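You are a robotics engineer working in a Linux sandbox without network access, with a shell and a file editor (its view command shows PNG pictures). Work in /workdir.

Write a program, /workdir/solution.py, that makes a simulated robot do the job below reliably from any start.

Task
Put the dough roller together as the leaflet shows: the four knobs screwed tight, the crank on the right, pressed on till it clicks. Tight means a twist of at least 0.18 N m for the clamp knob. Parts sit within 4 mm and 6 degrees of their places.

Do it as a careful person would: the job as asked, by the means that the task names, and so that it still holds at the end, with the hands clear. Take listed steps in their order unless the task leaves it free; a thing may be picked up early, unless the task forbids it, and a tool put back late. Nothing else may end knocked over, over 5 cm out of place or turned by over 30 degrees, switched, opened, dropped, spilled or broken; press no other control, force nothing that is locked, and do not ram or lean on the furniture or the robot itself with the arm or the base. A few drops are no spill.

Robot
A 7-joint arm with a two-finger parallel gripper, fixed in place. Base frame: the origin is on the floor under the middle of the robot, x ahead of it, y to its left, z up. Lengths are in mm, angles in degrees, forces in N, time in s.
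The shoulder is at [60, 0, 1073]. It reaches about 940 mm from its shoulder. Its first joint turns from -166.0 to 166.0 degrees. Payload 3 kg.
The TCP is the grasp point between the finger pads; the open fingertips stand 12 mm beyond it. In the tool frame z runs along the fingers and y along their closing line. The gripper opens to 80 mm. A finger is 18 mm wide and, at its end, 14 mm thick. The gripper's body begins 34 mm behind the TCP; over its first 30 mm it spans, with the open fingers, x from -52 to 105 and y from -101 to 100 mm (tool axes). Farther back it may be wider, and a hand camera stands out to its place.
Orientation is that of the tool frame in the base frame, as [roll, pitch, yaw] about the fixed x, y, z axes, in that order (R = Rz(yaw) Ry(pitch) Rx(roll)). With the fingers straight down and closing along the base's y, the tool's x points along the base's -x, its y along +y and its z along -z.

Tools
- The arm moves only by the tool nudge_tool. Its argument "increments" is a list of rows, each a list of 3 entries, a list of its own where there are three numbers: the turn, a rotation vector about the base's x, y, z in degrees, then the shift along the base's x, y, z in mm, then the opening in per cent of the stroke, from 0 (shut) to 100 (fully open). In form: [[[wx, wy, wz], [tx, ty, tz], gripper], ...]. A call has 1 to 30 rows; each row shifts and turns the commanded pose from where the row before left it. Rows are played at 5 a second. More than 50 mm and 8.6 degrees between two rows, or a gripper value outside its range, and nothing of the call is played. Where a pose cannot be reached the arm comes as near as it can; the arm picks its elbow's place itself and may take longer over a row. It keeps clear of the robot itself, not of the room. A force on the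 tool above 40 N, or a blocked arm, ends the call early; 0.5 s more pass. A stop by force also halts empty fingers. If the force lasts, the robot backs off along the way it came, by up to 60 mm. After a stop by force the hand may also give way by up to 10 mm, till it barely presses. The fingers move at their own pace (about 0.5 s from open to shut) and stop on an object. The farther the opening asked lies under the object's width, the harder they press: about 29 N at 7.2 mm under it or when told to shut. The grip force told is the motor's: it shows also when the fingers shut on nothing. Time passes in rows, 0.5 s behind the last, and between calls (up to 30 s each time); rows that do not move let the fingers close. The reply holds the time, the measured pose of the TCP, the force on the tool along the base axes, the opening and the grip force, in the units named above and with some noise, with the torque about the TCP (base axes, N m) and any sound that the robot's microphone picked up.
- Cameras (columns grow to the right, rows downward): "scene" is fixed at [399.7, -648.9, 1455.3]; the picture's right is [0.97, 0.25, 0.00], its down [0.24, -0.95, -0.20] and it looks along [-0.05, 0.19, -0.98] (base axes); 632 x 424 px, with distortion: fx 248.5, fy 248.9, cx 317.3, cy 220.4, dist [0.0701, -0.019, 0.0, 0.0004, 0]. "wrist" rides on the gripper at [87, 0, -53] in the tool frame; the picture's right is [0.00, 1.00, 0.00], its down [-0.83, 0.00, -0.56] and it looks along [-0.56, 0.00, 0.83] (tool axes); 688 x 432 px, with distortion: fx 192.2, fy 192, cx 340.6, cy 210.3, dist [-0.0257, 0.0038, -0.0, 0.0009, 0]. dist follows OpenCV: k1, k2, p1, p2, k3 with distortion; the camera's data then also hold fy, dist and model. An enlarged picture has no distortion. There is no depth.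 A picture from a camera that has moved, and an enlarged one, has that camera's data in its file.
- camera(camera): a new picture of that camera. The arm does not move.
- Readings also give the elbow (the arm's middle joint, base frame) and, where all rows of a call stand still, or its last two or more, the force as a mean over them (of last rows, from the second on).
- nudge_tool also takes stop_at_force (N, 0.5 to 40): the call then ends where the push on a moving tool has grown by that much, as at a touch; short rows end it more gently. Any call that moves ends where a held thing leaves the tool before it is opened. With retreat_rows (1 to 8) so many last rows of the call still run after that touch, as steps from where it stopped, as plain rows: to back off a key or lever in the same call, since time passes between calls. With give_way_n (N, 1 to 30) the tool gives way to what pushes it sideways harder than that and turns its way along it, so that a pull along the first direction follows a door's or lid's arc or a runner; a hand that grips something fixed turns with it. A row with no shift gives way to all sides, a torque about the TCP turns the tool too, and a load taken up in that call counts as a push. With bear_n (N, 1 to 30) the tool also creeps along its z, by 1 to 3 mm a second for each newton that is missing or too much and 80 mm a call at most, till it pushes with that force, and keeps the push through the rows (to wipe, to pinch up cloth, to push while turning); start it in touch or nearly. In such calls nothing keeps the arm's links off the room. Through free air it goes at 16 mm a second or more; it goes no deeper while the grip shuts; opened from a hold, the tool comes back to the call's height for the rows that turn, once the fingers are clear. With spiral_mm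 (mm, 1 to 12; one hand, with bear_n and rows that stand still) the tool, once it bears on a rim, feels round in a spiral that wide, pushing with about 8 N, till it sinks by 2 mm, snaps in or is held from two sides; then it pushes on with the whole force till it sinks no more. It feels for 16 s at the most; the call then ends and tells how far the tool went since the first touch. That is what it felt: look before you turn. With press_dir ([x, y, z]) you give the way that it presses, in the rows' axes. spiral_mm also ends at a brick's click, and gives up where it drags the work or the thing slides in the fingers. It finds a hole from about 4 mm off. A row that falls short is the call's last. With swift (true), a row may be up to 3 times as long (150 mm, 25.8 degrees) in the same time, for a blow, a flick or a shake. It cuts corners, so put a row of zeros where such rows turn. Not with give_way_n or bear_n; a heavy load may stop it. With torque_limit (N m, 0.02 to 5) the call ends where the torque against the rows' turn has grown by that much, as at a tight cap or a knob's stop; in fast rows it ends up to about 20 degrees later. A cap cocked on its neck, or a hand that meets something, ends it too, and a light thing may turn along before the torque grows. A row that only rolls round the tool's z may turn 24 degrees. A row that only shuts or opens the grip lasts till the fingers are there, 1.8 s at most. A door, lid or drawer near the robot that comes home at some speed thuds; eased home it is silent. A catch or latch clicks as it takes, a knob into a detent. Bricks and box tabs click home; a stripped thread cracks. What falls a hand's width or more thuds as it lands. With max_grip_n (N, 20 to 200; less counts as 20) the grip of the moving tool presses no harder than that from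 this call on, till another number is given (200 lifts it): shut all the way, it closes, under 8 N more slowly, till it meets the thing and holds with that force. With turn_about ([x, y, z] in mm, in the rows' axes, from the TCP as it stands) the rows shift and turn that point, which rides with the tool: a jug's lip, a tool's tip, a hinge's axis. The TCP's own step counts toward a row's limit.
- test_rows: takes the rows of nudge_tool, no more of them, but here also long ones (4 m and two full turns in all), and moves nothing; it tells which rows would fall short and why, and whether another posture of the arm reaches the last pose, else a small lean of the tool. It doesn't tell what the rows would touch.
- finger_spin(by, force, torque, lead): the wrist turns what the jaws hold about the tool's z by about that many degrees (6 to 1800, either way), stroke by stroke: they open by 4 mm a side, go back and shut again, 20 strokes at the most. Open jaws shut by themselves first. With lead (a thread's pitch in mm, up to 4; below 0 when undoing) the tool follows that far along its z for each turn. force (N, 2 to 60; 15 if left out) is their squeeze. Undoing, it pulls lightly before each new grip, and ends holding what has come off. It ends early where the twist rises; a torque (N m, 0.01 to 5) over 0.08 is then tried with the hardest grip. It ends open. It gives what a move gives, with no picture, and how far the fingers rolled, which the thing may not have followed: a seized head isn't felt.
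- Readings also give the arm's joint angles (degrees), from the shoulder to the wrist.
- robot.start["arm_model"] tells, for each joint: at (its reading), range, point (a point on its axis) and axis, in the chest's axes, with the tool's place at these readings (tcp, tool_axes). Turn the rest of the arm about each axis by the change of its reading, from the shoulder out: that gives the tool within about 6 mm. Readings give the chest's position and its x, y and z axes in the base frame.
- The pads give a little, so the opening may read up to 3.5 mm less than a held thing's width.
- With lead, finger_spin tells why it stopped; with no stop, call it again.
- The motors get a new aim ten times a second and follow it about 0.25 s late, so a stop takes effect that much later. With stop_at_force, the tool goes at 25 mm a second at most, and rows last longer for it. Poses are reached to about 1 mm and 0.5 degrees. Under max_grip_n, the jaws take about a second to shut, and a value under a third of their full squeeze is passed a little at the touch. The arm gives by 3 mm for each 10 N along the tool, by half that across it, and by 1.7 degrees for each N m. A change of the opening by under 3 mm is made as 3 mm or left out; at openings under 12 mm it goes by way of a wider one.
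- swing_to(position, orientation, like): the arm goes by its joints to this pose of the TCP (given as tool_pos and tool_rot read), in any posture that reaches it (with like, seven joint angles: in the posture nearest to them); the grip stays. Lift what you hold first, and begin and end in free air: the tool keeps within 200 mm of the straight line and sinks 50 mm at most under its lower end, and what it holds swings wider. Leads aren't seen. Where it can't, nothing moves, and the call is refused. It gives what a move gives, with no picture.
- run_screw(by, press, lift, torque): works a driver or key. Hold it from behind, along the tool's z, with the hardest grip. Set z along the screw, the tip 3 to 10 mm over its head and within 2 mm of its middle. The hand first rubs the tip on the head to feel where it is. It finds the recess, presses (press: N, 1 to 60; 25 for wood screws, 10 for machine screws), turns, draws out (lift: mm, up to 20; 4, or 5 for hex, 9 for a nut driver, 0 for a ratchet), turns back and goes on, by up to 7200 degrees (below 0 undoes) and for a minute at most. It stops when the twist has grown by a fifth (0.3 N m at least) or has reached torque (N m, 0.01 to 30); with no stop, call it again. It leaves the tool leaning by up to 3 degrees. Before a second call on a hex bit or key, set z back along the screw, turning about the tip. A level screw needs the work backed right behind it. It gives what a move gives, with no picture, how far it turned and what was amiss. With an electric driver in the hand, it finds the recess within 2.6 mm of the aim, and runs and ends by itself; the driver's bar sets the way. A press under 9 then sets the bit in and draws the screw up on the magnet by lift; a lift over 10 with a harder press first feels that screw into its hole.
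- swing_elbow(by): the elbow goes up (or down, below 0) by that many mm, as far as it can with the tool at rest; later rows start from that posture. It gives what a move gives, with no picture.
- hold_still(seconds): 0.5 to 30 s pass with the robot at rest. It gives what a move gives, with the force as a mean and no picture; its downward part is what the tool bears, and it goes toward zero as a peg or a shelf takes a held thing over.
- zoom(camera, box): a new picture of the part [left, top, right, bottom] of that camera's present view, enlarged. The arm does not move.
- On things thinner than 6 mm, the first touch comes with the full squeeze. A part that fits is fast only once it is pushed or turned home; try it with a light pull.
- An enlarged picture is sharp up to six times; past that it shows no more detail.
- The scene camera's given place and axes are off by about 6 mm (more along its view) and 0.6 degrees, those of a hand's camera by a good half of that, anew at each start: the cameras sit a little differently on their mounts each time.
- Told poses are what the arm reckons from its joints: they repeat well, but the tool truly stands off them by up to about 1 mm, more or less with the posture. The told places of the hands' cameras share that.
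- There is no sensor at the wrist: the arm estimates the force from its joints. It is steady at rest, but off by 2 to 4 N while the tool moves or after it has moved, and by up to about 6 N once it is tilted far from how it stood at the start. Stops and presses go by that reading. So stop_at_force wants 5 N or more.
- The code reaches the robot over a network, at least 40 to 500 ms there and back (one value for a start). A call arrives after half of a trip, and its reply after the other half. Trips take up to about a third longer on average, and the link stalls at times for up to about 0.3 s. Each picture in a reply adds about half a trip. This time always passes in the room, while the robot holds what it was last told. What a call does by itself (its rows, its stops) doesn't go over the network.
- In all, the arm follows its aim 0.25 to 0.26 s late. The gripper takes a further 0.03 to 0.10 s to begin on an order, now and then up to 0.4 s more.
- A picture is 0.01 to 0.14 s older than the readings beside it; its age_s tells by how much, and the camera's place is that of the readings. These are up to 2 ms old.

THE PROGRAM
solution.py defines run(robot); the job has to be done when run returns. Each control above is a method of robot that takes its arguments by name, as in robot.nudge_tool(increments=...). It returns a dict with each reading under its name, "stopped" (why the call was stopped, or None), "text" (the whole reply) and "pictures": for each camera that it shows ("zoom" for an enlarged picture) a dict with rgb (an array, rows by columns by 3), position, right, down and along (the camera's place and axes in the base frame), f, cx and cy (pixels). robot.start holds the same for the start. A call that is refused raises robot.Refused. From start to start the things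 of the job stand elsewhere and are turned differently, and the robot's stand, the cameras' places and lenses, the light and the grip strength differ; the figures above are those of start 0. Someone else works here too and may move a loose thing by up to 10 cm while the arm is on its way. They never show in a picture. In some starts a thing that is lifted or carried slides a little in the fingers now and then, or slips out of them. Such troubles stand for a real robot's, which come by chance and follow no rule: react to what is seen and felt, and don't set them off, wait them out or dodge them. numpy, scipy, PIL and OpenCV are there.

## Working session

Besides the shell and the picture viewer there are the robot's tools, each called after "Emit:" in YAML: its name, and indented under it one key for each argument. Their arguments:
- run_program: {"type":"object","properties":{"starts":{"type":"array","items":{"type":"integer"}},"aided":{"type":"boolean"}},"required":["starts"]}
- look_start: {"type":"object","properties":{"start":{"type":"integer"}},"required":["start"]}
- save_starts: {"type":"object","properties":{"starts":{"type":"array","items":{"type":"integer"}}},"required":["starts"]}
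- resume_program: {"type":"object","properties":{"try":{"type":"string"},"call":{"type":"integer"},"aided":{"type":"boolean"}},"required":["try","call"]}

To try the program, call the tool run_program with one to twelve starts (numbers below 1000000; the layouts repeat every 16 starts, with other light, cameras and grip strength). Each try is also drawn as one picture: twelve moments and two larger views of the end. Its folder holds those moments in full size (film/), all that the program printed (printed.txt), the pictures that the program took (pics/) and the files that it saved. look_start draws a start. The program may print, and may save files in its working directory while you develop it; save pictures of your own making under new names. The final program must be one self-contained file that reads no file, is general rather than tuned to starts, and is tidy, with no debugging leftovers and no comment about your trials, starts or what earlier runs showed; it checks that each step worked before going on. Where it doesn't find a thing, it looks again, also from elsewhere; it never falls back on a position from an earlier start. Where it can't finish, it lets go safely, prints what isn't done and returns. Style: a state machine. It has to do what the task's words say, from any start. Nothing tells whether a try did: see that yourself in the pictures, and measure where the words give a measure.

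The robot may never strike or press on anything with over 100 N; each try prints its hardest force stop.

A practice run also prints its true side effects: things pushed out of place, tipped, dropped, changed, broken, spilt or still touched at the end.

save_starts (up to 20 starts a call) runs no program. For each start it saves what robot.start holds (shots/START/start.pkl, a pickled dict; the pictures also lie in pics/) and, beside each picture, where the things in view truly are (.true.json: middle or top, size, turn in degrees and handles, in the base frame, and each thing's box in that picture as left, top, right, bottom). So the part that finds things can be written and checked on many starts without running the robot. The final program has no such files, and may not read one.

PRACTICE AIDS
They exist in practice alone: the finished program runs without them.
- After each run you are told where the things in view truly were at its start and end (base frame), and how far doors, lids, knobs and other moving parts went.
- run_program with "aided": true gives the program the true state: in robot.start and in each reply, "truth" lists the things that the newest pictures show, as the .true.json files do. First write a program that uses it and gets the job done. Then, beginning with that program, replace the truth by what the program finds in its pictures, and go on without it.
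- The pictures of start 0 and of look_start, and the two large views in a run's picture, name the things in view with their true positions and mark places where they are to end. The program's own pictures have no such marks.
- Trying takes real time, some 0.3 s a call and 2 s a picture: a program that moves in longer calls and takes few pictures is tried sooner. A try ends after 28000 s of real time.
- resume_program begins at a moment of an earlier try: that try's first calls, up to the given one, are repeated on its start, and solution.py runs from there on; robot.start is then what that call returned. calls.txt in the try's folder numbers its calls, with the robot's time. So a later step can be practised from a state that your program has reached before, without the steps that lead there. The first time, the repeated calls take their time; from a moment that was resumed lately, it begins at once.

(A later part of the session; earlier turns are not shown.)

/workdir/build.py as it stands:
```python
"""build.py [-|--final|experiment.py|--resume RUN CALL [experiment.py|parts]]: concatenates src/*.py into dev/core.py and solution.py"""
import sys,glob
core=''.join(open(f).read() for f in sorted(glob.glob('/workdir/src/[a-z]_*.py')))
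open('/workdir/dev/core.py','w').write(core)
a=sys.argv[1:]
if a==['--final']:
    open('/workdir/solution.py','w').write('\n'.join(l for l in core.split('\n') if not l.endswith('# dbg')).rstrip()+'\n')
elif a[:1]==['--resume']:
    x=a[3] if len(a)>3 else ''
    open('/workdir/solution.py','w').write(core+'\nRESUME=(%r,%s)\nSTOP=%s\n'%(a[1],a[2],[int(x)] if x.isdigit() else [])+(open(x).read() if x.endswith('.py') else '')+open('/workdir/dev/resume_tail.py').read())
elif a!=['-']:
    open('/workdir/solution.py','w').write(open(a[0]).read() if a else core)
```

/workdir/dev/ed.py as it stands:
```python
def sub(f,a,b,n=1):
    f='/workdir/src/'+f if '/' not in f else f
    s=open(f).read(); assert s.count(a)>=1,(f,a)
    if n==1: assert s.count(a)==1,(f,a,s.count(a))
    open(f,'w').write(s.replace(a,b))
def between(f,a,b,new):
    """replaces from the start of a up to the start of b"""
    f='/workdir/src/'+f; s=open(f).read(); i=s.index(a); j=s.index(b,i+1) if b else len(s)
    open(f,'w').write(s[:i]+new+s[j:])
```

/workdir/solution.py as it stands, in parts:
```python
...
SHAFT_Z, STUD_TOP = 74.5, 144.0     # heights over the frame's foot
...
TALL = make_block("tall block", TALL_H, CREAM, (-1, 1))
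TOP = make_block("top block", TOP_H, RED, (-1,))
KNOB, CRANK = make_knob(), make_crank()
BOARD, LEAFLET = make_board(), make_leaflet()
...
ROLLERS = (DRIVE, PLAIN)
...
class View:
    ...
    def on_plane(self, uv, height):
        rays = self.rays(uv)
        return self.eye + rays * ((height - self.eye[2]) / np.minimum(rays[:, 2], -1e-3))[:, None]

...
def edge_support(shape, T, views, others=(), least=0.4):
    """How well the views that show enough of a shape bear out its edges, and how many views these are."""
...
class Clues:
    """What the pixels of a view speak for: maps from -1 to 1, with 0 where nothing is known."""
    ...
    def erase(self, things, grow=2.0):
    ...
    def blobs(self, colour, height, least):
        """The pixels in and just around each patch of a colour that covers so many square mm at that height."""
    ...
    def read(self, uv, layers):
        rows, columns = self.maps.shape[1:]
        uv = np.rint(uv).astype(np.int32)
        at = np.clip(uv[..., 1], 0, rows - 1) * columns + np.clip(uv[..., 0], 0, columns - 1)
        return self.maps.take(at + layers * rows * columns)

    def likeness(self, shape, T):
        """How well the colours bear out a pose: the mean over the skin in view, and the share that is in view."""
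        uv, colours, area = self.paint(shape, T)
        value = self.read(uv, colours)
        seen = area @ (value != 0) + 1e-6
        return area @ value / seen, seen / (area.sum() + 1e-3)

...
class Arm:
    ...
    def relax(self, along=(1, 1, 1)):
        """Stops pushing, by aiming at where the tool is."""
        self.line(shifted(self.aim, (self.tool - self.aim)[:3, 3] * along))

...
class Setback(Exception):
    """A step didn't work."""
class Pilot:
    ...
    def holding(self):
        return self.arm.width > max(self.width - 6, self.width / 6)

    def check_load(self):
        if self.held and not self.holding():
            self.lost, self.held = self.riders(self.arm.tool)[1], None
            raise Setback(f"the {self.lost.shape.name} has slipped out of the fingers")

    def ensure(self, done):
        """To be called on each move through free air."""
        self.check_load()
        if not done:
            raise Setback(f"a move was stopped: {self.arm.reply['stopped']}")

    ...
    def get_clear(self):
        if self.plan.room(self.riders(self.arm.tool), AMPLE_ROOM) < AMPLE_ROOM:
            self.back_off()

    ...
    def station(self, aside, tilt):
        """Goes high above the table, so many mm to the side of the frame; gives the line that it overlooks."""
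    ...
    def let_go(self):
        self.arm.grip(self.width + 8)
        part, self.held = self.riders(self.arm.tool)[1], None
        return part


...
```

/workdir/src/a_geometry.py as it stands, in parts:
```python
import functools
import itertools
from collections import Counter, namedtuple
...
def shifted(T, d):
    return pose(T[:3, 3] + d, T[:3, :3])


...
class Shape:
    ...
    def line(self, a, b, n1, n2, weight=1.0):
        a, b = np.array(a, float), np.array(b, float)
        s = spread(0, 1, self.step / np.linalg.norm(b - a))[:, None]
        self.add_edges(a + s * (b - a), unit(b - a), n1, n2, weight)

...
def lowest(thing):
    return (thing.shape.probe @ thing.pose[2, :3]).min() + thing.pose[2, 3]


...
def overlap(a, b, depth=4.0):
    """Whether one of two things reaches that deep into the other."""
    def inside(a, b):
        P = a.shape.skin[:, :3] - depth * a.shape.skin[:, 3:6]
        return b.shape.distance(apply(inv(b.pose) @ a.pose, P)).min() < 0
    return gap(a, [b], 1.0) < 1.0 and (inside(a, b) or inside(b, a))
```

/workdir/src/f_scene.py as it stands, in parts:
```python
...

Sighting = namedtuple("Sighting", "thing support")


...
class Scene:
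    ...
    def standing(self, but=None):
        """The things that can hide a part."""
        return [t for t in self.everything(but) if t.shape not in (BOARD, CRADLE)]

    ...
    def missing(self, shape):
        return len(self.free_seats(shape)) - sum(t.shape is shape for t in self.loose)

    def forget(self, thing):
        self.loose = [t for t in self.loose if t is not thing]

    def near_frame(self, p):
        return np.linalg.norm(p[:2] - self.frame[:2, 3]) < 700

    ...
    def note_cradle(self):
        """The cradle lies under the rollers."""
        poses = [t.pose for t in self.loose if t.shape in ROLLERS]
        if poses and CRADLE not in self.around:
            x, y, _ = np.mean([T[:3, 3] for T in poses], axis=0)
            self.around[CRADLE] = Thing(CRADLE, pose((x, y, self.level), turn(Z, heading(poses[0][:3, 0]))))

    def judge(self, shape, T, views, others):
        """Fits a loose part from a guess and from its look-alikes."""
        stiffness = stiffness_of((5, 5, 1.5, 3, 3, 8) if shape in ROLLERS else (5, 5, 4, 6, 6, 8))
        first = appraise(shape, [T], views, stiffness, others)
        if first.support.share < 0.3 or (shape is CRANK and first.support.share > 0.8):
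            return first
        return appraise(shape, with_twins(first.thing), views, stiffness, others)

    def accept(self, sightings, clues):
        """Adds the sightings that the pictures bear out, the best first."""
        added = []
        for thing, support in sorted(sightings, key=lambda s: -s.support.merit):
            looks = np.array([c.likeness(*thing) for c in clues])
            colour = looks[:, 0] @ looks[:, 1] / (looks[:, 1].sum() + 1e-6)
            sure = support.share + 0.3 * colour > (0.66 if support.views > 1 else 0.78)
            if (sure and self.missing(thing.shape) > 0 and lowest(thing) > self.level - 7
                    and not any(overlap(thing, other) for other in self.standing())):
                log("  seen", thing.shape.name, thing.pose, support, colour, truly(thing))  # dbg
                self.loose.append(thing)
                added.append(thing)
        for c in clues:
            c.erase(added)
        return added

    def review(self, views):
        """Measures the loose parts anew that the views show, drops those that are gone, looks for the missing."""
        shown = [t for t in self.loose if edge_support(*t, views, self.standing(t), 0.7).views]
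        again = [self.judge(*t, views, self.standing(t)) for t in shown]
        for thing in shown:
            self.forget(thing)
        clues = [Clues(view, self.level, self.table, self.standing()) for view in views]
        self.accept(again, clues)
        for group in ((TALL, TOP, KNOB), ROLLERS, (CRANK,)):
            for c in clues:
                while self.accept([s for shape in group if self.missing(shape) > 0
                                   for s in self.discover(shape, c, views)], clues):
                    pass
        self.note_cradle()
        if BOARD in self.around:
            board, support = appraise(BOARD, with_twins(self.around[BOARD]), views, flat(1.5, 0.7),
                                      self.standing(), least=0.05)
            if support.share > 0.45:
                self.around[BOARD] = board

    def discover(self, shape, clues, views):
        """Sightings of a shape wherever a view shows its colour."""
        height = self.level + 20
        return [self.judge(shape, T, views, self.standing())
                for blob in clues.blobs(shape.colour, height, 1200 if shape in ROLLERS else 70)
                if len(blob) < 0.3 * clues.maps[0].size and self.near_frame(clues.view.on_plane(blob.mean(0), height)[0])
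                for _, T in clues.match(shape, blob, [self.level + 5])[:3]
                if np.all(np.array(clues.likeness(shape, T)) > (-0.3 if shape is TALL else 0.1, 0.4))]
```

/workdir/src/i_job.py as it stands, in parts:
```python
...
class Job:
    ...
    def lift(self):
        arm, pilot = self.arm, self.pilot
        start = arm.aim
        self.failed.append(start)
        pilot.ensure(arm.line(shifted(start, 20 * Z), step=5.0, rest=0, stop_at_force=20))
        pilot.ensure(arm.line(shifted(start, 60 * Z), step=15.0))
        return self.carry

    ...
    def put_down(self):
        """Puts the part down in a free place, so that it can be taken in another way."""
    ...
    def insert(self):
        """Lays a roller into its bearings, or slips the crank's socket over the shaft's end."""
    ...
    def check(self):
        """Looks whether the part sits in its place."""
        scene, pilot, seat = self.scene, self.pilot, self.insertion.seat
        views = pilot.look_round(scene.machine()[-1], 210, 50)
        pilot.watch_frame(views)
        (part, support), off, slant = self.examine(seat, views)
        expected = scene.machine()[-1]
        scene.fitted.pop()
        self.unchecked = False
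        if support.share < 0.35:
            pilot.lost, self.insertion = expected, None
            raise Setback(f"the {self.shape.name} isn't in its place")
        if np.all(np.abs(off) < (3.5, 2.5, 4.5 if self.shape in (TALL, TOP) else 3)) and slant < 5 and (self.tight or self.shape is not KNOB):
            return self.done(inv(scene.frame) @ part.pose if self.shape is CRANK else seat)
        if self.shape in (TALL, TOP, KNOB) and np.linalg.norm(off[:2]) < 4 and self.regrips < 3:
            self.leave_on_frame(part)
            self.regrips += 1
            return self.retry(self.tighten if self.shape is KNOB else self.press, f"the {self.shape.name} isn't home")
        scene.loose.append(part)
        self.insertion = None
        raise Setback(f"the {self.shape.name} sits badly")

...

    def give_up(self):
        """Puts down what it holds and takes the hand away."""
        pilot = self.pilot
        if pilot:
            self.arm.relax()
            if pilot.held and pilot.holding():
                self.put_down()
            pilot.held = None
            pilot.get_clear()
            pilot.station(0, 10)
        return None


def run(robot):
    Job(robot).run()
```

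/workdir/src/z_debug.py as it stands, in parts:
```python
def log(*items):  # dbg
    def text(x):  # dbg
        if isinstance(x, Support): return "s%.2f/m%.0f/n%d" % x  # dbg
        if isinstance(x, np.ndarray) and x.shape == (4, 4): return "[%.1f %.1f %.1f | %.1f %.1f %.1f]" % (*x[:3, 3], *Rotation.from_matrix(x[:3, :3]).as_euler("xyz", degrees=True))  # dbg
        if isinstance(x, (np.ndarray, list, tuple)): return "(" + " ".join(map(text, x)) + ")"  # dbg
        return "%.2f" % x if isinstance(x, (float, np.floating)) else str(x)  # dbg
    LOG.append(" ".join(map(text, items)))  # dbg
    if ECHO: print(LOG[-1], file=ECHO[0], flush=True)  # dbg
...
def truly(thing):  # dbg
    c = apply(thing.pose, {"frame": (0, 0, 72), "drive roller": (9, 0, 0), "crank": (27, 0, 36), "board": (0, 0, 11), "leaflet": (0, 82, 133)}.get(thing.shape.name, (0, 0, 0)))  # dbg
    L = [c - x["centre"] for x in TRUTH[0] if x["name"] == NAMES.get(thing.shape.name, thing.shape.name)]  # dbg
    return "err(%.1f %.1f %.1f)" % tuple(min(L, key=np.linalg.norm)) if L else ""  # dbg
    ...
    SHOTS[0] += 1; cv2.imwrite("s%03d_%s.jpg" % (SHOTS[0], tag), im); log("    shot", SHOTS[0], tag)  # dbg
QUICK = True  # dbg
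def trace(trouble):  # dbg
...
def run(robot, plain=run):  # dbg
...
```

```bash
cd /workdir && cat src/c_vision.py src/d_search.py; cat dev/ed.py dev/lg.sh
```

```text
# --------------------------------------------------------------------------
# Pictures, and fitting shapes to the edges in them
# --------------------------------------------------------------------------

def camera_pose(picture):
    axes = np.c_[picture["right"], picture["down"], picture["along"]]
    return pose(picture["position"], Rotation.from_matrix(axes).as_matrix())


def sample(image, uv):
    uv = np.asarray(uv, np.float32)
    return cv2.remap(image, uv[..., 0], uv[..., 1], cv2.INTER_LINEAR, borderMode=cv2.BORDER_REPLICATE)


def log_colour(rgb):
    """Red over green, green over blue and brightness, as logarithms: shadows change only the last."""
    L = np.log(cv2.GaussianBlur(rgb.astype(np.float32), (0, 0), 1.0) + 6)
    return np.dstack([L[..., 0] - L[..., 1], L[..., 1] - L[..., 2], L.mean(2)])


class View:
    """A picture without distortion. cover lists (shape, pose) of what rides with the camera."""

    def __init__(self, picture, correction=np.eye(4), tool=None, cover=()):
        self.rgb, self.tool, self.cover = picture["rgb"], tool, list(cover)
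        self.told = camera_pose(picture)
        self.cam = self.told @ correction
        self.f, self.centre = picture["f"], np.array([picture["cx"], picture["cy"]])
        lab = cv2.cvtColor(self.rgb.astype(np.float32) / 255, cv2.COLOR_RGB2Lab)
        self.lab = cv2.GaussianBlur(lab * np.float32([1, 1.6, 1.6]), (0, 0), 0.8)

    @property
    def eye(self):
        return self.cam[:3, 3]

    def project(self, P):
        q = apply(inv(self.cam), P)
        depth = np.maximum(q[..., 2], 1.0)
        return self.centre + self.f * q[..., :2] / depth[..., None], depth

    def rays(self, uv):
        uv = np.atleast_2d(uv)
        return np.c_[(uv - self.centre) / self.f, np.ones(len(uv))] @ self.cam[:3, :3].T

    def on_plane(self, uv, height):
        rays = self.rays(uv)
        return self.eye + rays * ((height - self.eye[2]) / np.minimum(rays[:, 2], -1e-3))[:, None]

    def shows(self, P, others=(), border=4):
        """Which points lie in the picture and behind none of the other things."""
        uv = self.project(P)[0]
        seen = ((uv > border) & (uv < np.array(self.rgb.shape[1::-1]) - border - 1)).all(1)
        for shape, T in [*self.cover, *others]:
            back = inv(T)
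            seen[seen] = ~shape.hides(apply(back, self.eye), apply(back, P[seen]), 0.6)
        return seen


class Edges:
    """The edge points of a posed shape that a view shows."""

    def __init__(self, view, shape, T, others=()):
        eye = apply(inv(T), view.eye)
        E = shape.outline(eye)
        E = E[~shape.hides(eye, E[:, :3], -0.5)]
        self.all_weight = E[:, 6].sum()
        E = E[view.shows(apply(T, E[:, :3]), others)]
        self.view, self.P, self.weight = view, apply(T, E[:, :3]), E[:, 6]
        self.uv, self.depth = view.project(self.P)
        t = view.project(self.P + 0.1 * E[:, 3:6] @ T[:3, :3].T)[0] - self.uv
        length = np.linalg.norm(t, axis=1) + 1e-9
        self.weight = self.weight * np.clip(length * self.depth / (0.07 * view.f), 0.1, 1)
        self.tangent = t / length[:, None]
        self.normal = self.tangent[:, ::-1] * (-1, 1)
        self.mm = self.depth / view.f       # the size of a pixel

    def search(self, reach):
        """The way to the best edge within reach (mm), across each point, and its strength (0 to 1)."""
        if not len(self.P):
            return np.zeros(0), np.zeros(0)
        span = max(2.5, reach / self.mm.mean())
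        s = np.arange(-np.ceil(span) - 1, np.ceil(span) + 1.1, 0.5)
        line = self.uv[:, None] + s[:, None] * self.normal[:, None]
        profile = sum(sample(self.view.lab, line + k * self.tangent[:, None]) for k in (-1.5, 0, 1.5)) / 3
        step, s = np.linalg.norm(profile[:, 4:] - profile[:, :-4], axis=2), s[3:-3]
        a, b, c = step[:, :-2], step[:, 1:-1], step[:, 2:]
        merit = ((b >= c) & (b > a)) * np.sqrt(b) * np.exp(-0.7 * (s / span) ** 2)
        rows, best = np.arange(len(merit)), merit.argmax(1)
        a, b, c = a[rows, best], b[rows, best], c[rows, best]
        found = merit[rows, best] > 0
        offset = s[best] + 0.25 * (a - c) / np.minimum(a - 2 * b + c, -1e-6)
        return np.where(found, offset, 0) * self.mm, found * np.clip((b - 1.5) / 5, 0, 1)

    def directions(self):
        """For each point the direction in space whose component moves it across its edge."""
        q = apply(inv(self.view.cam), self.P)
        return np.c_[self.normal, -(self.normal * q[:, :2]).sum(1) / self.depth] @ self.view.cam[:3, :3].T


def robust_step(J, r, weight, scale, stiffness, offset):
    d = np.zeros(J.shape[1])
    for _ in range(5):
        w = weight / (1 + ((r - J @ d) / scale) ** 2) ** 2
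        d = np.linalg.solve(J.T @ (J * w[:, None]) + stiffness, J.T @ (w * r) - stiffness @ offset)
    return d


def stiffness_of(sigmas, axes=np.eye(3), pivot=np.zeros(3)):
    """From how far a pose may be off along the given axes: three sigmas in mm (at the pivot), three in degrees."""
    k = np.diag(1 / np.r_[sigmas[:3], np.radians(sigmas[3:])] ** 2)
    J = np.kron(np.eye(2), axes.T)
    J[:3, 3:] = axes.T @ np.cross(np.eye(3), pivot).T
    return J.T @ k @ J


def moved(T, d):
    return pose(T[:3, 3] + d[:3], Rotation.from_rotvec(d[3:6]).as_matrix() @ T[:3, :3])


def difference(T, start):
    return np.r_[T[:3, 3] - start[:3, 3], np.radians(rotvec(T[:3, :3] @ start[:3, :3].T))]


def fit(shape, start, views, stiffness, others=(), reaches=(4, 3, 2, 1.2, 0.8, 0.8)):
    """Moves a shape from start until its edges lie on those in the views."""
    T = start
    if len(shape.phases) > 1:
        spin = np.r_[0, 0, 0, 0.1 * T[:3, 2]]
        stiffness = np.linalg.inv(np.linalg.inv(stiffness) + np.outer(spin, spin))
    for reach in reaches:
        J, r, w = [], [], []
        for view in views:
            e = Edges(view, shape, T, others)
            offset, strength = e.search(reach)
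            m = e.directions()
            J.append(np.c_[m, np.cross(e.P - T[:3, 3], m)])
            r.append(offset)
            w.append(strength * e.weight / (0.6 + 2 * e.mm ** 2))
        if not sum(map(len, r)):
            break
        T = moved(T, robust_step(np.vstack(J), np.concatenate(r), np.concatenate(w), 0.4 * reach + 0.1,
                                 stiffness, difference(T, start)))
    return T


Support = namedtuple("Support", "share merit views")


def edge_support(shape, T, views, others=(), least=0.4):
    """How well the views that show enough of a shape bear out its edges, and how many views these are."""
    hit, seen, count = 0.0, 1e-6, 0
    for view in views:
        e = Edges(view, shape, T, others)
        if e.weight.sum() > least * e.all_weight:
            offset, strength = e.search(1.0)
            hit += (e.weight * strength * np.exp(-0.5 * (offset / (0.3 + 0.7 * e.mm)) ** 2)).sum()
            seen, count = seen + e.weight.sum(), count + 1
    return Support(hit / seen, (hit - 0.45 * seen) * shape.step, count)


def calibrate(views, T, correction):
    """Finds how the hand's camera sits on its mount, from views of the frame; also the frame's pose."""
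    start, stiffness = T, np.zeros((12, 12))
    stiffness[:6, :6] = stiffness_of((20, 20, 20, 0.002, 0.002, 10))
    stiffness[6:, 6:] = stiffness_of((5, 5, 5, 0.5, 0.5, 0.5))
    for reach in (7, 6, 5, 4, 3, 2, 1.5, 1, 1, 1):
        J, r, w = [], [], []
        for view in views:
            view.cam = view.told @ correction
            e = Edges(view, FRAME, T)
            offset, strength = e.search(reach)
            m, axes = e.directions(), view.cam[:3, :3]
            J.append(np.c_[m, np.cross(e.P - T[:3, 3], m), -m @ axes, -np.cross(e.P - view.eye, m) @ axes])
            r.append(offset)
            w.append(strength * e.weight)
        d = robust_step(np.vstack(J), np.concatenate(r), np.concatenate(w), 0.4 * reach + 0.1, stiffness,
                        np.r_[difference(T, start), difference(correction, np.eye(4))])
        T, correction = moved(T, d), correction @ moved(np.eye(4), d[6:])
    for view in views:
        view.cam = view.told @ correction
    return T, correction


# --------------------------------------------------------------------------
# Searching a picture for a shape by its colours and edges
# --------------------------------------------------------------------------

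EDGE_BINS = 8


def material_maps(rgb, table):
    """How much each pixel looks like each material, judged against the table's colour."""
    picture = log_colour(rgb)
    if table is None:
        table = np.median(picture[::4, ::4], axis=(0, 1))
    a, b, light = (picture - np.float32(table)).transpose(2, 0, 1)
    grey, red = -a - b, (a - b - 0.3) / 0.15
    steel = np.minimum((grey - 0.12) / 0.08, (light + 0.8) / 0.3)
    maps = {RED: red, PINK: red + 1, NOT_RED: -red,
            STEEL: steel, MIRROR: np.clip(steel, -0.2, 1), BRASS: (b - 0.1) / 0.1,
            CREAM: np.minimum.reduce([(grey - 0.08) / 0.05, (0.34 - grey) / 0.08, (light + 0.15) / 0.25]),
            BLACK: np.maximum(np.minimum((grey - 0.13) / 0.07, (-0.25 - light) / 0.2),
                              np.minimum((-1.1 - light) / 0.25, -red)),
            WOOD: np.minimum((-grey - 0.13) / 0.07, -red)}
    return [maps[k] for k in range(EDGE)]


def edge_maps(lab, slack):
    """For each direction, whether an edge runs across it within so many pixels."""
    gx, gy = (cv2.Sobel(lab, cv2.CV_32F, *d, scale=0.25) for d in ((1, 0), (0, 1)))
    xx, xy, yy = (cv2.blur((u * v).sum(2), (3, 3)) for u, v in ((gx, gx), (gx, gy), (gy, gy)))
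    disc = cv2.getStructuringElement(cv2.MORPH_ELLIPSE, (2 * round(slack) + 1,) * 2)
    maps = []
    for angle in np.arange(EDGE_BINS) * np.pi / EDGE_BINS:
        c, s = np.float32([np.cos(angle), np.sin(angle)])
        step = np.sqrt(np.maximum(c * c * xx + 2 * c * s * xy + s * s * yy, 0))
        strength = np.clip((step - 2) / 4, 0, 1) * (step * step > 0.85 * (xx + yy))
        maps.append(2 * cv2.GaussianBlur(cv2.dilate(strength, disc), (0, 0), slack / 2) - 0.9)
    return maps


class Clues:
    """What the pixels of a view speak for: maps from -1 to 1, with 0 where nothing is known."""

    def __init__(self, view, level, table=None, known=()):
        self.view = view
        ground = view.on_plane(np.array(view.rgb.shape[1::-1]) / 2, level)
        slack = np.clip(1.8 * view.f / view.project(ground)[1][0], 1.5, 8)
        self.maps = np.clip(material_maps(view.rgb, table) + edge_maps(view.lab, slack), -1, 1)
        self.maps[:, [0, -1]] = self.maps[:, :, [0, -1]] = 0
        self.erase([*view.cover, *known])

    def erase(self, things, grow=2.0):
        rows, columns = self.maps.shape[1:]
        uv = np.mgrid[1:columns + 2:3, 1:rows + 2:3].T
        far = self.view.eye + 3000 * self.view.rays(uv.reshape(-1, 2))
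        hidden = np.zeros(len(far), bool)
        for shape, T in things:
            hidden |= shape.hides(apply(inv(T), self.view.eye), apply(inv(T), far), grow)
        self.maps[:, hidden.reshape(uv.shape[:2]).repeat(3, 0).repeat(3, 1)[:rows, :columns]] = 0

    def blobs(self, colour, height, least):
        """The pixels in and just around each patch of a colour that covers so many square mm at that height."""
        mask = (cv2.blur(self.maps[colour], (3, 3)) > 0.15).astype(np.uint8)
        count, labels, stats, middles = cv2.connectedComponentsWithStats(
            cv2.morphologyEx(mask, cv2.MORPH_CLOSE, np.ones((5, 5), np.uint8)))
        size = self.view.project(self.view.on_plane(middles, height))[1] / self.view.f
        return [np.argwhere(cv2.dilate(np.uint8(labels == k), np.ones((1 + 2 * int(4 / size[k]),) * 2)))[:, ::-1]
                for k in range(1, count)
                if stats[k, cv2.CC_STAT_AREA] > max(20, least / size[k] ** 2) and 80 < size[k] * self.view.f < 2000]

    def paint(self, shape, T):
        """The skin that tells a shape's colour: pixels, materials and areas. Pale sides mirror the table."""
        eye, S = apply(inv(T), self.view.eye), shape.skin
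        look = eye - S[:, :3]
        weight = S[:, 7] * (look * S[:, 3:6]).sum(1) / np.linalg.norm(look, axis=1)
        pale = np.isin(S[:, 6], (CREAM, STEEL, MIRROR))
        weight[pale] *= np.clip(2.5 * S[pale, 3:6] @ T[2, :3] - 0.8, 0, 1)
        keep = np.flatnonzero((weight > 0) & (S[:, 6] >= 0))
        keep = keep[~shape.hides(eye, S[keep, :3], -0.5)]
        uv, depth = self.view.project(apply(T, S[keep, :3]))
        return uv, S[keep, 6].astype(int), weight[keep] * (self.view.f / depth) ** 2

    def draw(self, shape, T):
        """The same for its edges, each as a band."""
        e = Edges(self.view, shape, T)
        bins = np.rint(heading(e.normal.T) * EDGE_BINS / 180).astype(int) % EDGE_BINS
        return e.uv, EDGE + bins, 3.0 * shape.step * e.weight / e.mm ** 2

    def read(self, uv, layers):
        rows, columns = self.maps.shape[1:]
        uv = np.rint(uv).astype(np.int32)
        at = np.clip(uv[..., 1], 0, rows - 1) * columns + np.clip(uv[..., 0], 0, columns - 1)
        return self.maps.take(at + layers * rows * columns)

    def likeness(self, shape, T):
        """How well the colours bear out a pose: the mean over the skin in view, and the share that is in view."""
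        uv, colours, area = self.paint(shape, T)
        value = self.read(uv, colours)
        seen = area @ (value != 0) + 1e-6
        return area @ value / seen, seen / (area.sum() + 1e-3)

    def slide(self, shape, T, pixels):
        """Moves a pose on its level till its main colour centres on the best of the pixels: score, pose, pixel."""
        def carried(T, start, end):
            a, b = self.view.on_plane([start, end], T[2, 3] + shape.lift)
            return shifted(T, b - a)

        T = carried(T, self.view.project(T[:3, 3] + shape.lift * Z)[0], pixels.mean(0))
        uv, layers, area = map(np.concatenate, zip(self.paint(shape, T), self.draw(shape, T)))
        main = area * (layers == shape.colour)
        if not main.sum():
            return -np.inf, T, pixels[0]
        anchor = main @ uv / main.sum()
        scores = self.read(np.float32(uv - anchor) + np.float32(pixels[:, None]), layers) @ area
        best = pixels[scores.argmax()]
        return scores.max(), carried(T, anchor, best), best

    def match(self, shape, blob, levels):
        """The likely poses of a shape in a blob, up to two for each way in which it can lie; the best first."""
        step = max(2, int(np.sqrt(len(blob) / 150)))
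        pixels = blob[(blob % step == 0).all(1)]
        if not len(pixels):
            return []
        near = np.mgrid[-3:4, -3:4].reshape(2, -1).T * step / 3
        spot = self.view.on_plane(pixels.mean(0), np.mean(levels))[0]
        rise = (levels[1] - levels[0]) / 3 if len(levels) > 1 else 0
        rough = []
        for R, height, yaws in shape.rests:
            tried = sorted((self.slide(shape, pose((*spot[:2], level + height), turn(Z, yaw) @ R), pixels)
                            for yaw in yaws for level in levels), key=lambda t: -t[0])
            other = [t for t in tried if np.linalg.norm(rotvec(t[1][:3, :3] @ tried[0][1][:3, :3].T)) > 70]
            rough += [(*t, len(yaws)) for t in tried[:1] + other[:1 if max(yaws) > 180 else 0]]
        enough = max(1e-6, 0.45 * max(t[0] for t in rough))
        found = [max((self.slide(shape, pose(T[:3, 3] + dz * Z, turn(Z, yaw) @ T[:3, :3]), pixel + near)
                      for yaw in (0, -3, 3, -6, 6)[:count] for dz in {-rise, 0, rise}), key=lambda t: t[0])
                 for score, T, pixel, count in rough if score > enough]
        return [t[:2] for t in sorted(found, key=lambda t: -t[0])]
def sub(f,a,b,n=1):
    f='/workdir/src/'+f if '/' not in f else f
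    s=open(f).read(); assert s.count(a)>=1,(f,a)
    if n==1: assert s.count(a)==1,(f,a,s.count(a))
    open(f,'w').write(s.replace(a,b))
def between(f,a,b,new):
    """replaces from the start of a up to the start of b"""
    f='/workdir/src/'+f; s=open(f).read(); i=s.index(a); j=s.index(b,i+1) if b else len(s)
    open(f,'w').write(s[:i]+new+s[j:])
#!/bin/bash
# lg.sh run pattern before after
grep -v "    shot\|  route\|    call\|strayed" /workdir/runs/$1/log.txt | grep -m${5:-1} -B$3 -A$4 -- "$2" | cut -c1-190
```

```bash
cd /workdir && cat > /tmp/e.py <<'EOF'
import sys; sys.path.insert(0,'/workdir/dev')
from ed import *
sub('a_geometry.py','import functools\n','import contextlib\nimport functools\n')
sub('f_scene.py','Sighting = namedtuple("Sighting", "thing support")\n','SURE, LIKELY = 0.85, 0.66       # how well edges and colours must bear a sighting out\n\nSighting = namedtuple("Sighting", "thing support")\n')
between('f_scene.py','    def accept(self','        self.note_cradle()\n        if BOARD','''    def has_room_for(self, thing):
        """Whether a part can lie there; up among the studs it may hang on them."""
        frame, *others = self.standing()
        if lowest(thing) < self.level + SHAFT_Z - 3:
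            others.append(frame)
        return lowest(thing) > self.level - 7 and not any(overlap(thing, other) for other in others)

    def accept(self, sightings, clues, least):
        """Adds the sightings that the pictures bear out well enough, the best first."""
        added = []
        for thing, support in sorted(sightings, key=lambda s: -s.support.merit):
            looks = np.array([c.likeness(*thing) for c in clues])
            colour = looks[:, 0] @ looks[:, 1] / (looks[:, 1].sum() + 1e-6)
            trust = support.share + 0.3 * colour - 0.12 * (support.views < 2)
            if trust > least and self.missing(thing.shape) > 0 and self.has_room_for(thing):
                log("  seen", thing.shape.name, thing.pose, support, colour, truly(thing))  # dbg
                self.loose.append(thing)
                added.append(thing)
        for c in clues:
            c.erase(added)
        return added

    def review(self, views):
        """Measures the loose parts anew that the views show, drops those that are gone, looks for the missing."""
        shown = [t for t in self.loose if edge_support(*t, views, self.standing(t), 0.7).views]
        again = [self.judge(*t, views, self.standing(t)) for t in shown]
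        for thing in shown:
            self.forget(thing)
        clues = [Clues(view, self.level, self.table, self.standing()) for view in views]
        for least in (SURE, LIKELY):
            self.accept(again, clues, least)
            for group, c in itertools.product(((TALL, TOP, KNOB), ROLLERS, (CRANK,)), clues):
                while self.accept([s for shape in group if self.missing(shape) > 0
                                   for s in self.discover(shape, c, views)], clues, least):
                    pass
''')
sub('f_scene.py','''        return [self.judge(shape, T, views, self.standing())
                for blob in clues.blobs(shape.colour, height, 1200 if shape in ROLLERS else 70)
                if len(blob) < 0.3 * clues.maps[0].size and self.near_frame(clues.view.on_plane(blob.mean(0), height)[0])
''','''        return [self.judge(shape, T, views, self.standing())
                for blob in clues.blobs(shape.colour, height, 1200 if shape in ROLLERS else 70)
                if len(blob) < 0.3 * clues.maps[0].size
                and self.near_frame(clues.view.on_plane(blob.mean(0), height)[0])
''')
sub('i_job.py','''        pilot.ensure(arm.line(shifted(start, 20 * Z), step=5.0, rest=0, stop_at_force=20))
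        pilot.ensure(arm.line(shifted(start, 60 * Z), step=15.0))
''','''        if not arm.line(shifted(start, 20 * Z), step=5.0, rest=0, stop_at_force=20):
            pilot.check_load()
            arm.relax()
            self.scene.loose.append(pilot.let_go())
            raise Setback(f"the {self.shape.name} doesn't come free")
        pilot.ensure(arm.line(shifted(start, 75 * Z), step=15.0))
''')
between('i_job.py','    def give_up(self','\n\ndef run(robot)','''    def give_up(self):
        """Puts down what it holds, in a free place or else right where it is, and takes the hand away."""
        arm, pilot = self.arm, self.pilot
        if pilot:
            arm.relax()
            if pilot.held and pilot.holding():
                with contextlib.suppress(Setback):
                    self.put_down()
            if pilot.held and pilot.holding():
                arm.line(shifted(arm.aim, (self.scene.level - arm.aim[2, 3]) * Z), step=15.0, stop_at_force=6)
                pilot.let_go()
            pilot.held = None
            pilot.get_clear()
            pilot.station(0, 10)
        return None
''')
sub('i_job.py','''        if np.all(np.abs(off) < (3.5, 2.5, 4.5 if self.shape in (TALL, TOP) else 3)) and slant < 5 and (self.tight or self.shape is not KNOB):
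''','''        home = np.all(np.abs(off) < (3.5, 2.5, 4.5 if self.shape in (TALL, TOP) else 3)) and slant < 5
        if home and (self.tight or self.shape is not KNOB):
''')
sub('z_debug.py','QUICK = True','QUICK = False')
EOF
python3 /tmp/e.py && python3 build.py && python3 -c "import ast;ast.parse(open('solution.py').read())" && cat dev/t_far.py | head -40; cat dev/resume_tail.py; cat dev/par.sh
```

```text
from t_plan import *
arm,sc=scene_of(23); P=Planner(arm,sc)
sc.fitted.append(Thing(DRIVE,pose(SHAFT_Z*Z))); sc.loose=[t for t in sc.loose if t.shape is not DRIVE]
L=[t for t in sc.loose if t.shape is TALL]; print([t.pose[:3,3] for t in L])
far=max(L,key=lambda t:abs(t.pose[1,3])); 
for t in L:
    if t is not far: sc.forget(t)
for g in grips_of(TALL):
    T=far.pose@g.tool
    lean=angle_between(T[:3,2],-Z)
    if lean>80: continue
    Q,C=arm.postures(T)
    if len(Q):
        rooms=np.array([P.room([arm.links(q)[0]],80) for q in Q]); k=rooms.argmax()
        print('w',g.width,'cost',g.cost,'lean %.0f'%lean,'low %.1f'%(lowest(hand_at(T,80))-740),len(Q),'best room %.0f'%rooms[k],Q[k].round(),C[k].round(1),'easiest',Q[C.argmin()].round(),rooms[C.argmin()].round())
for q in ([-69.2,76.8,14.7,53.,-16.1,21.9,-184.1],[-72.60,71.70,14.00,69.70,-20.30,-4.40,-180.20],[-73.00,68.30,13.10,74.80,-24.90,-6.10,-175.00]):
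    f=arm.links(np.array(q))[0]; print(P.room([f],80),[apply(inv(f.pose)@sc.frame,(-88,y,144)).round() for y in (-27,27)])
c,g=P.grasp(far,P.insertion); print(c,g); T=far.pose@g.grip.tool; print(P.posture(drawn_back(T,65),T), P.posture(T))


def unpack(x):
    shapes = {s.name: s for s in (FRAME, DRIVE, PLAIN, TALL, TOP, KNOB, CRANK, BOARD, LEAFLET, CRADLE)}
    if isinstance(x, tuple) and len(x) and isinstance(x[0], str):
        if x[0] == "THING": return Thing(shapes[x[1]], x[2])
        if x[0] == "SHAPE": return shapes[x[1]]
        if x[0] == "INS": return Insertion(*(list(x[1:]) + [None])[:3])
        if x[0] == "GRASP": return Grasp(Grip(*x[1]), x[2])
    if isinstance(x, list): return [unpack(y) for y in x]
    if isinstance(x, dict): return {shapes[k]: unpack(v) for k, v in x.items()}
    return x


def restore(robot):
    import pickle
    f = open("/workdir/runs/%s/states.pkl" % RESUME[0], "rb"); best = None
    while True:
        try: item = pickle.load(f)
        except EOFError: break
        if item[0] == RESUME[1]: best = item
    _, name, d = best
    CALLS[0] = RESUME[1]
    arm = Arm.__new__(Arm); arm.robot = robot
    vars(arm).update({k: unpack(v) for k, v in d["arm"].items()})
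    arm.lens = robot.camera(camera="wrist")["pictures"]["wrist"]; arm.wait(0.5)
    scene = Scene(None, None); vars(scene).update({k: unpack(v) for k, v in d["scene"].items()})
    pilot = Pilot(arm, scene); vars(pilot).update({k: unpack(v) for k, v in d["pilot"].items()})
    real = Arm.__init__; Arm.__init__ = lambda s, r: None
    job = Job(robot); Arm.__init__ = real
    vars(job).update({k: unpack(v) for k, v in d["job"].items()})
    job.arm, job.scene, job.pilot, job.plan, job.views = arm, scene, pilot, pilot.plan, []
    return job, getattr(job, name)


def resumed(robot):
    job, state = restore(robot)
    if "experiment" in globals(): return experiment(job)
    job.find_frame, first = state, job.find_frame
    if STOP:
        plain_step = job.next_step
        def next_step():
            STOP[0] -= 1
            return plain_step() if STOP[0] > 0 else None
        job.next_step = next_step
    job.run()


def run(robot, wrap=run):
    wrap(robot, resumed)
#!/bin/bash
# par.sh script [args]: runs it on starts 16..31 in two halves
s=$1; shift
(python3 $s "$@" 16 17 18 19 20 21 22 23 > /tmp/a.txt 2>&1 & python3 $s "$@" 24 25 26 27 28 29 30 31 > /tmp/b.txt 2>&1; wait); cat /tmp/a.txt /tmp/b.txt
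```

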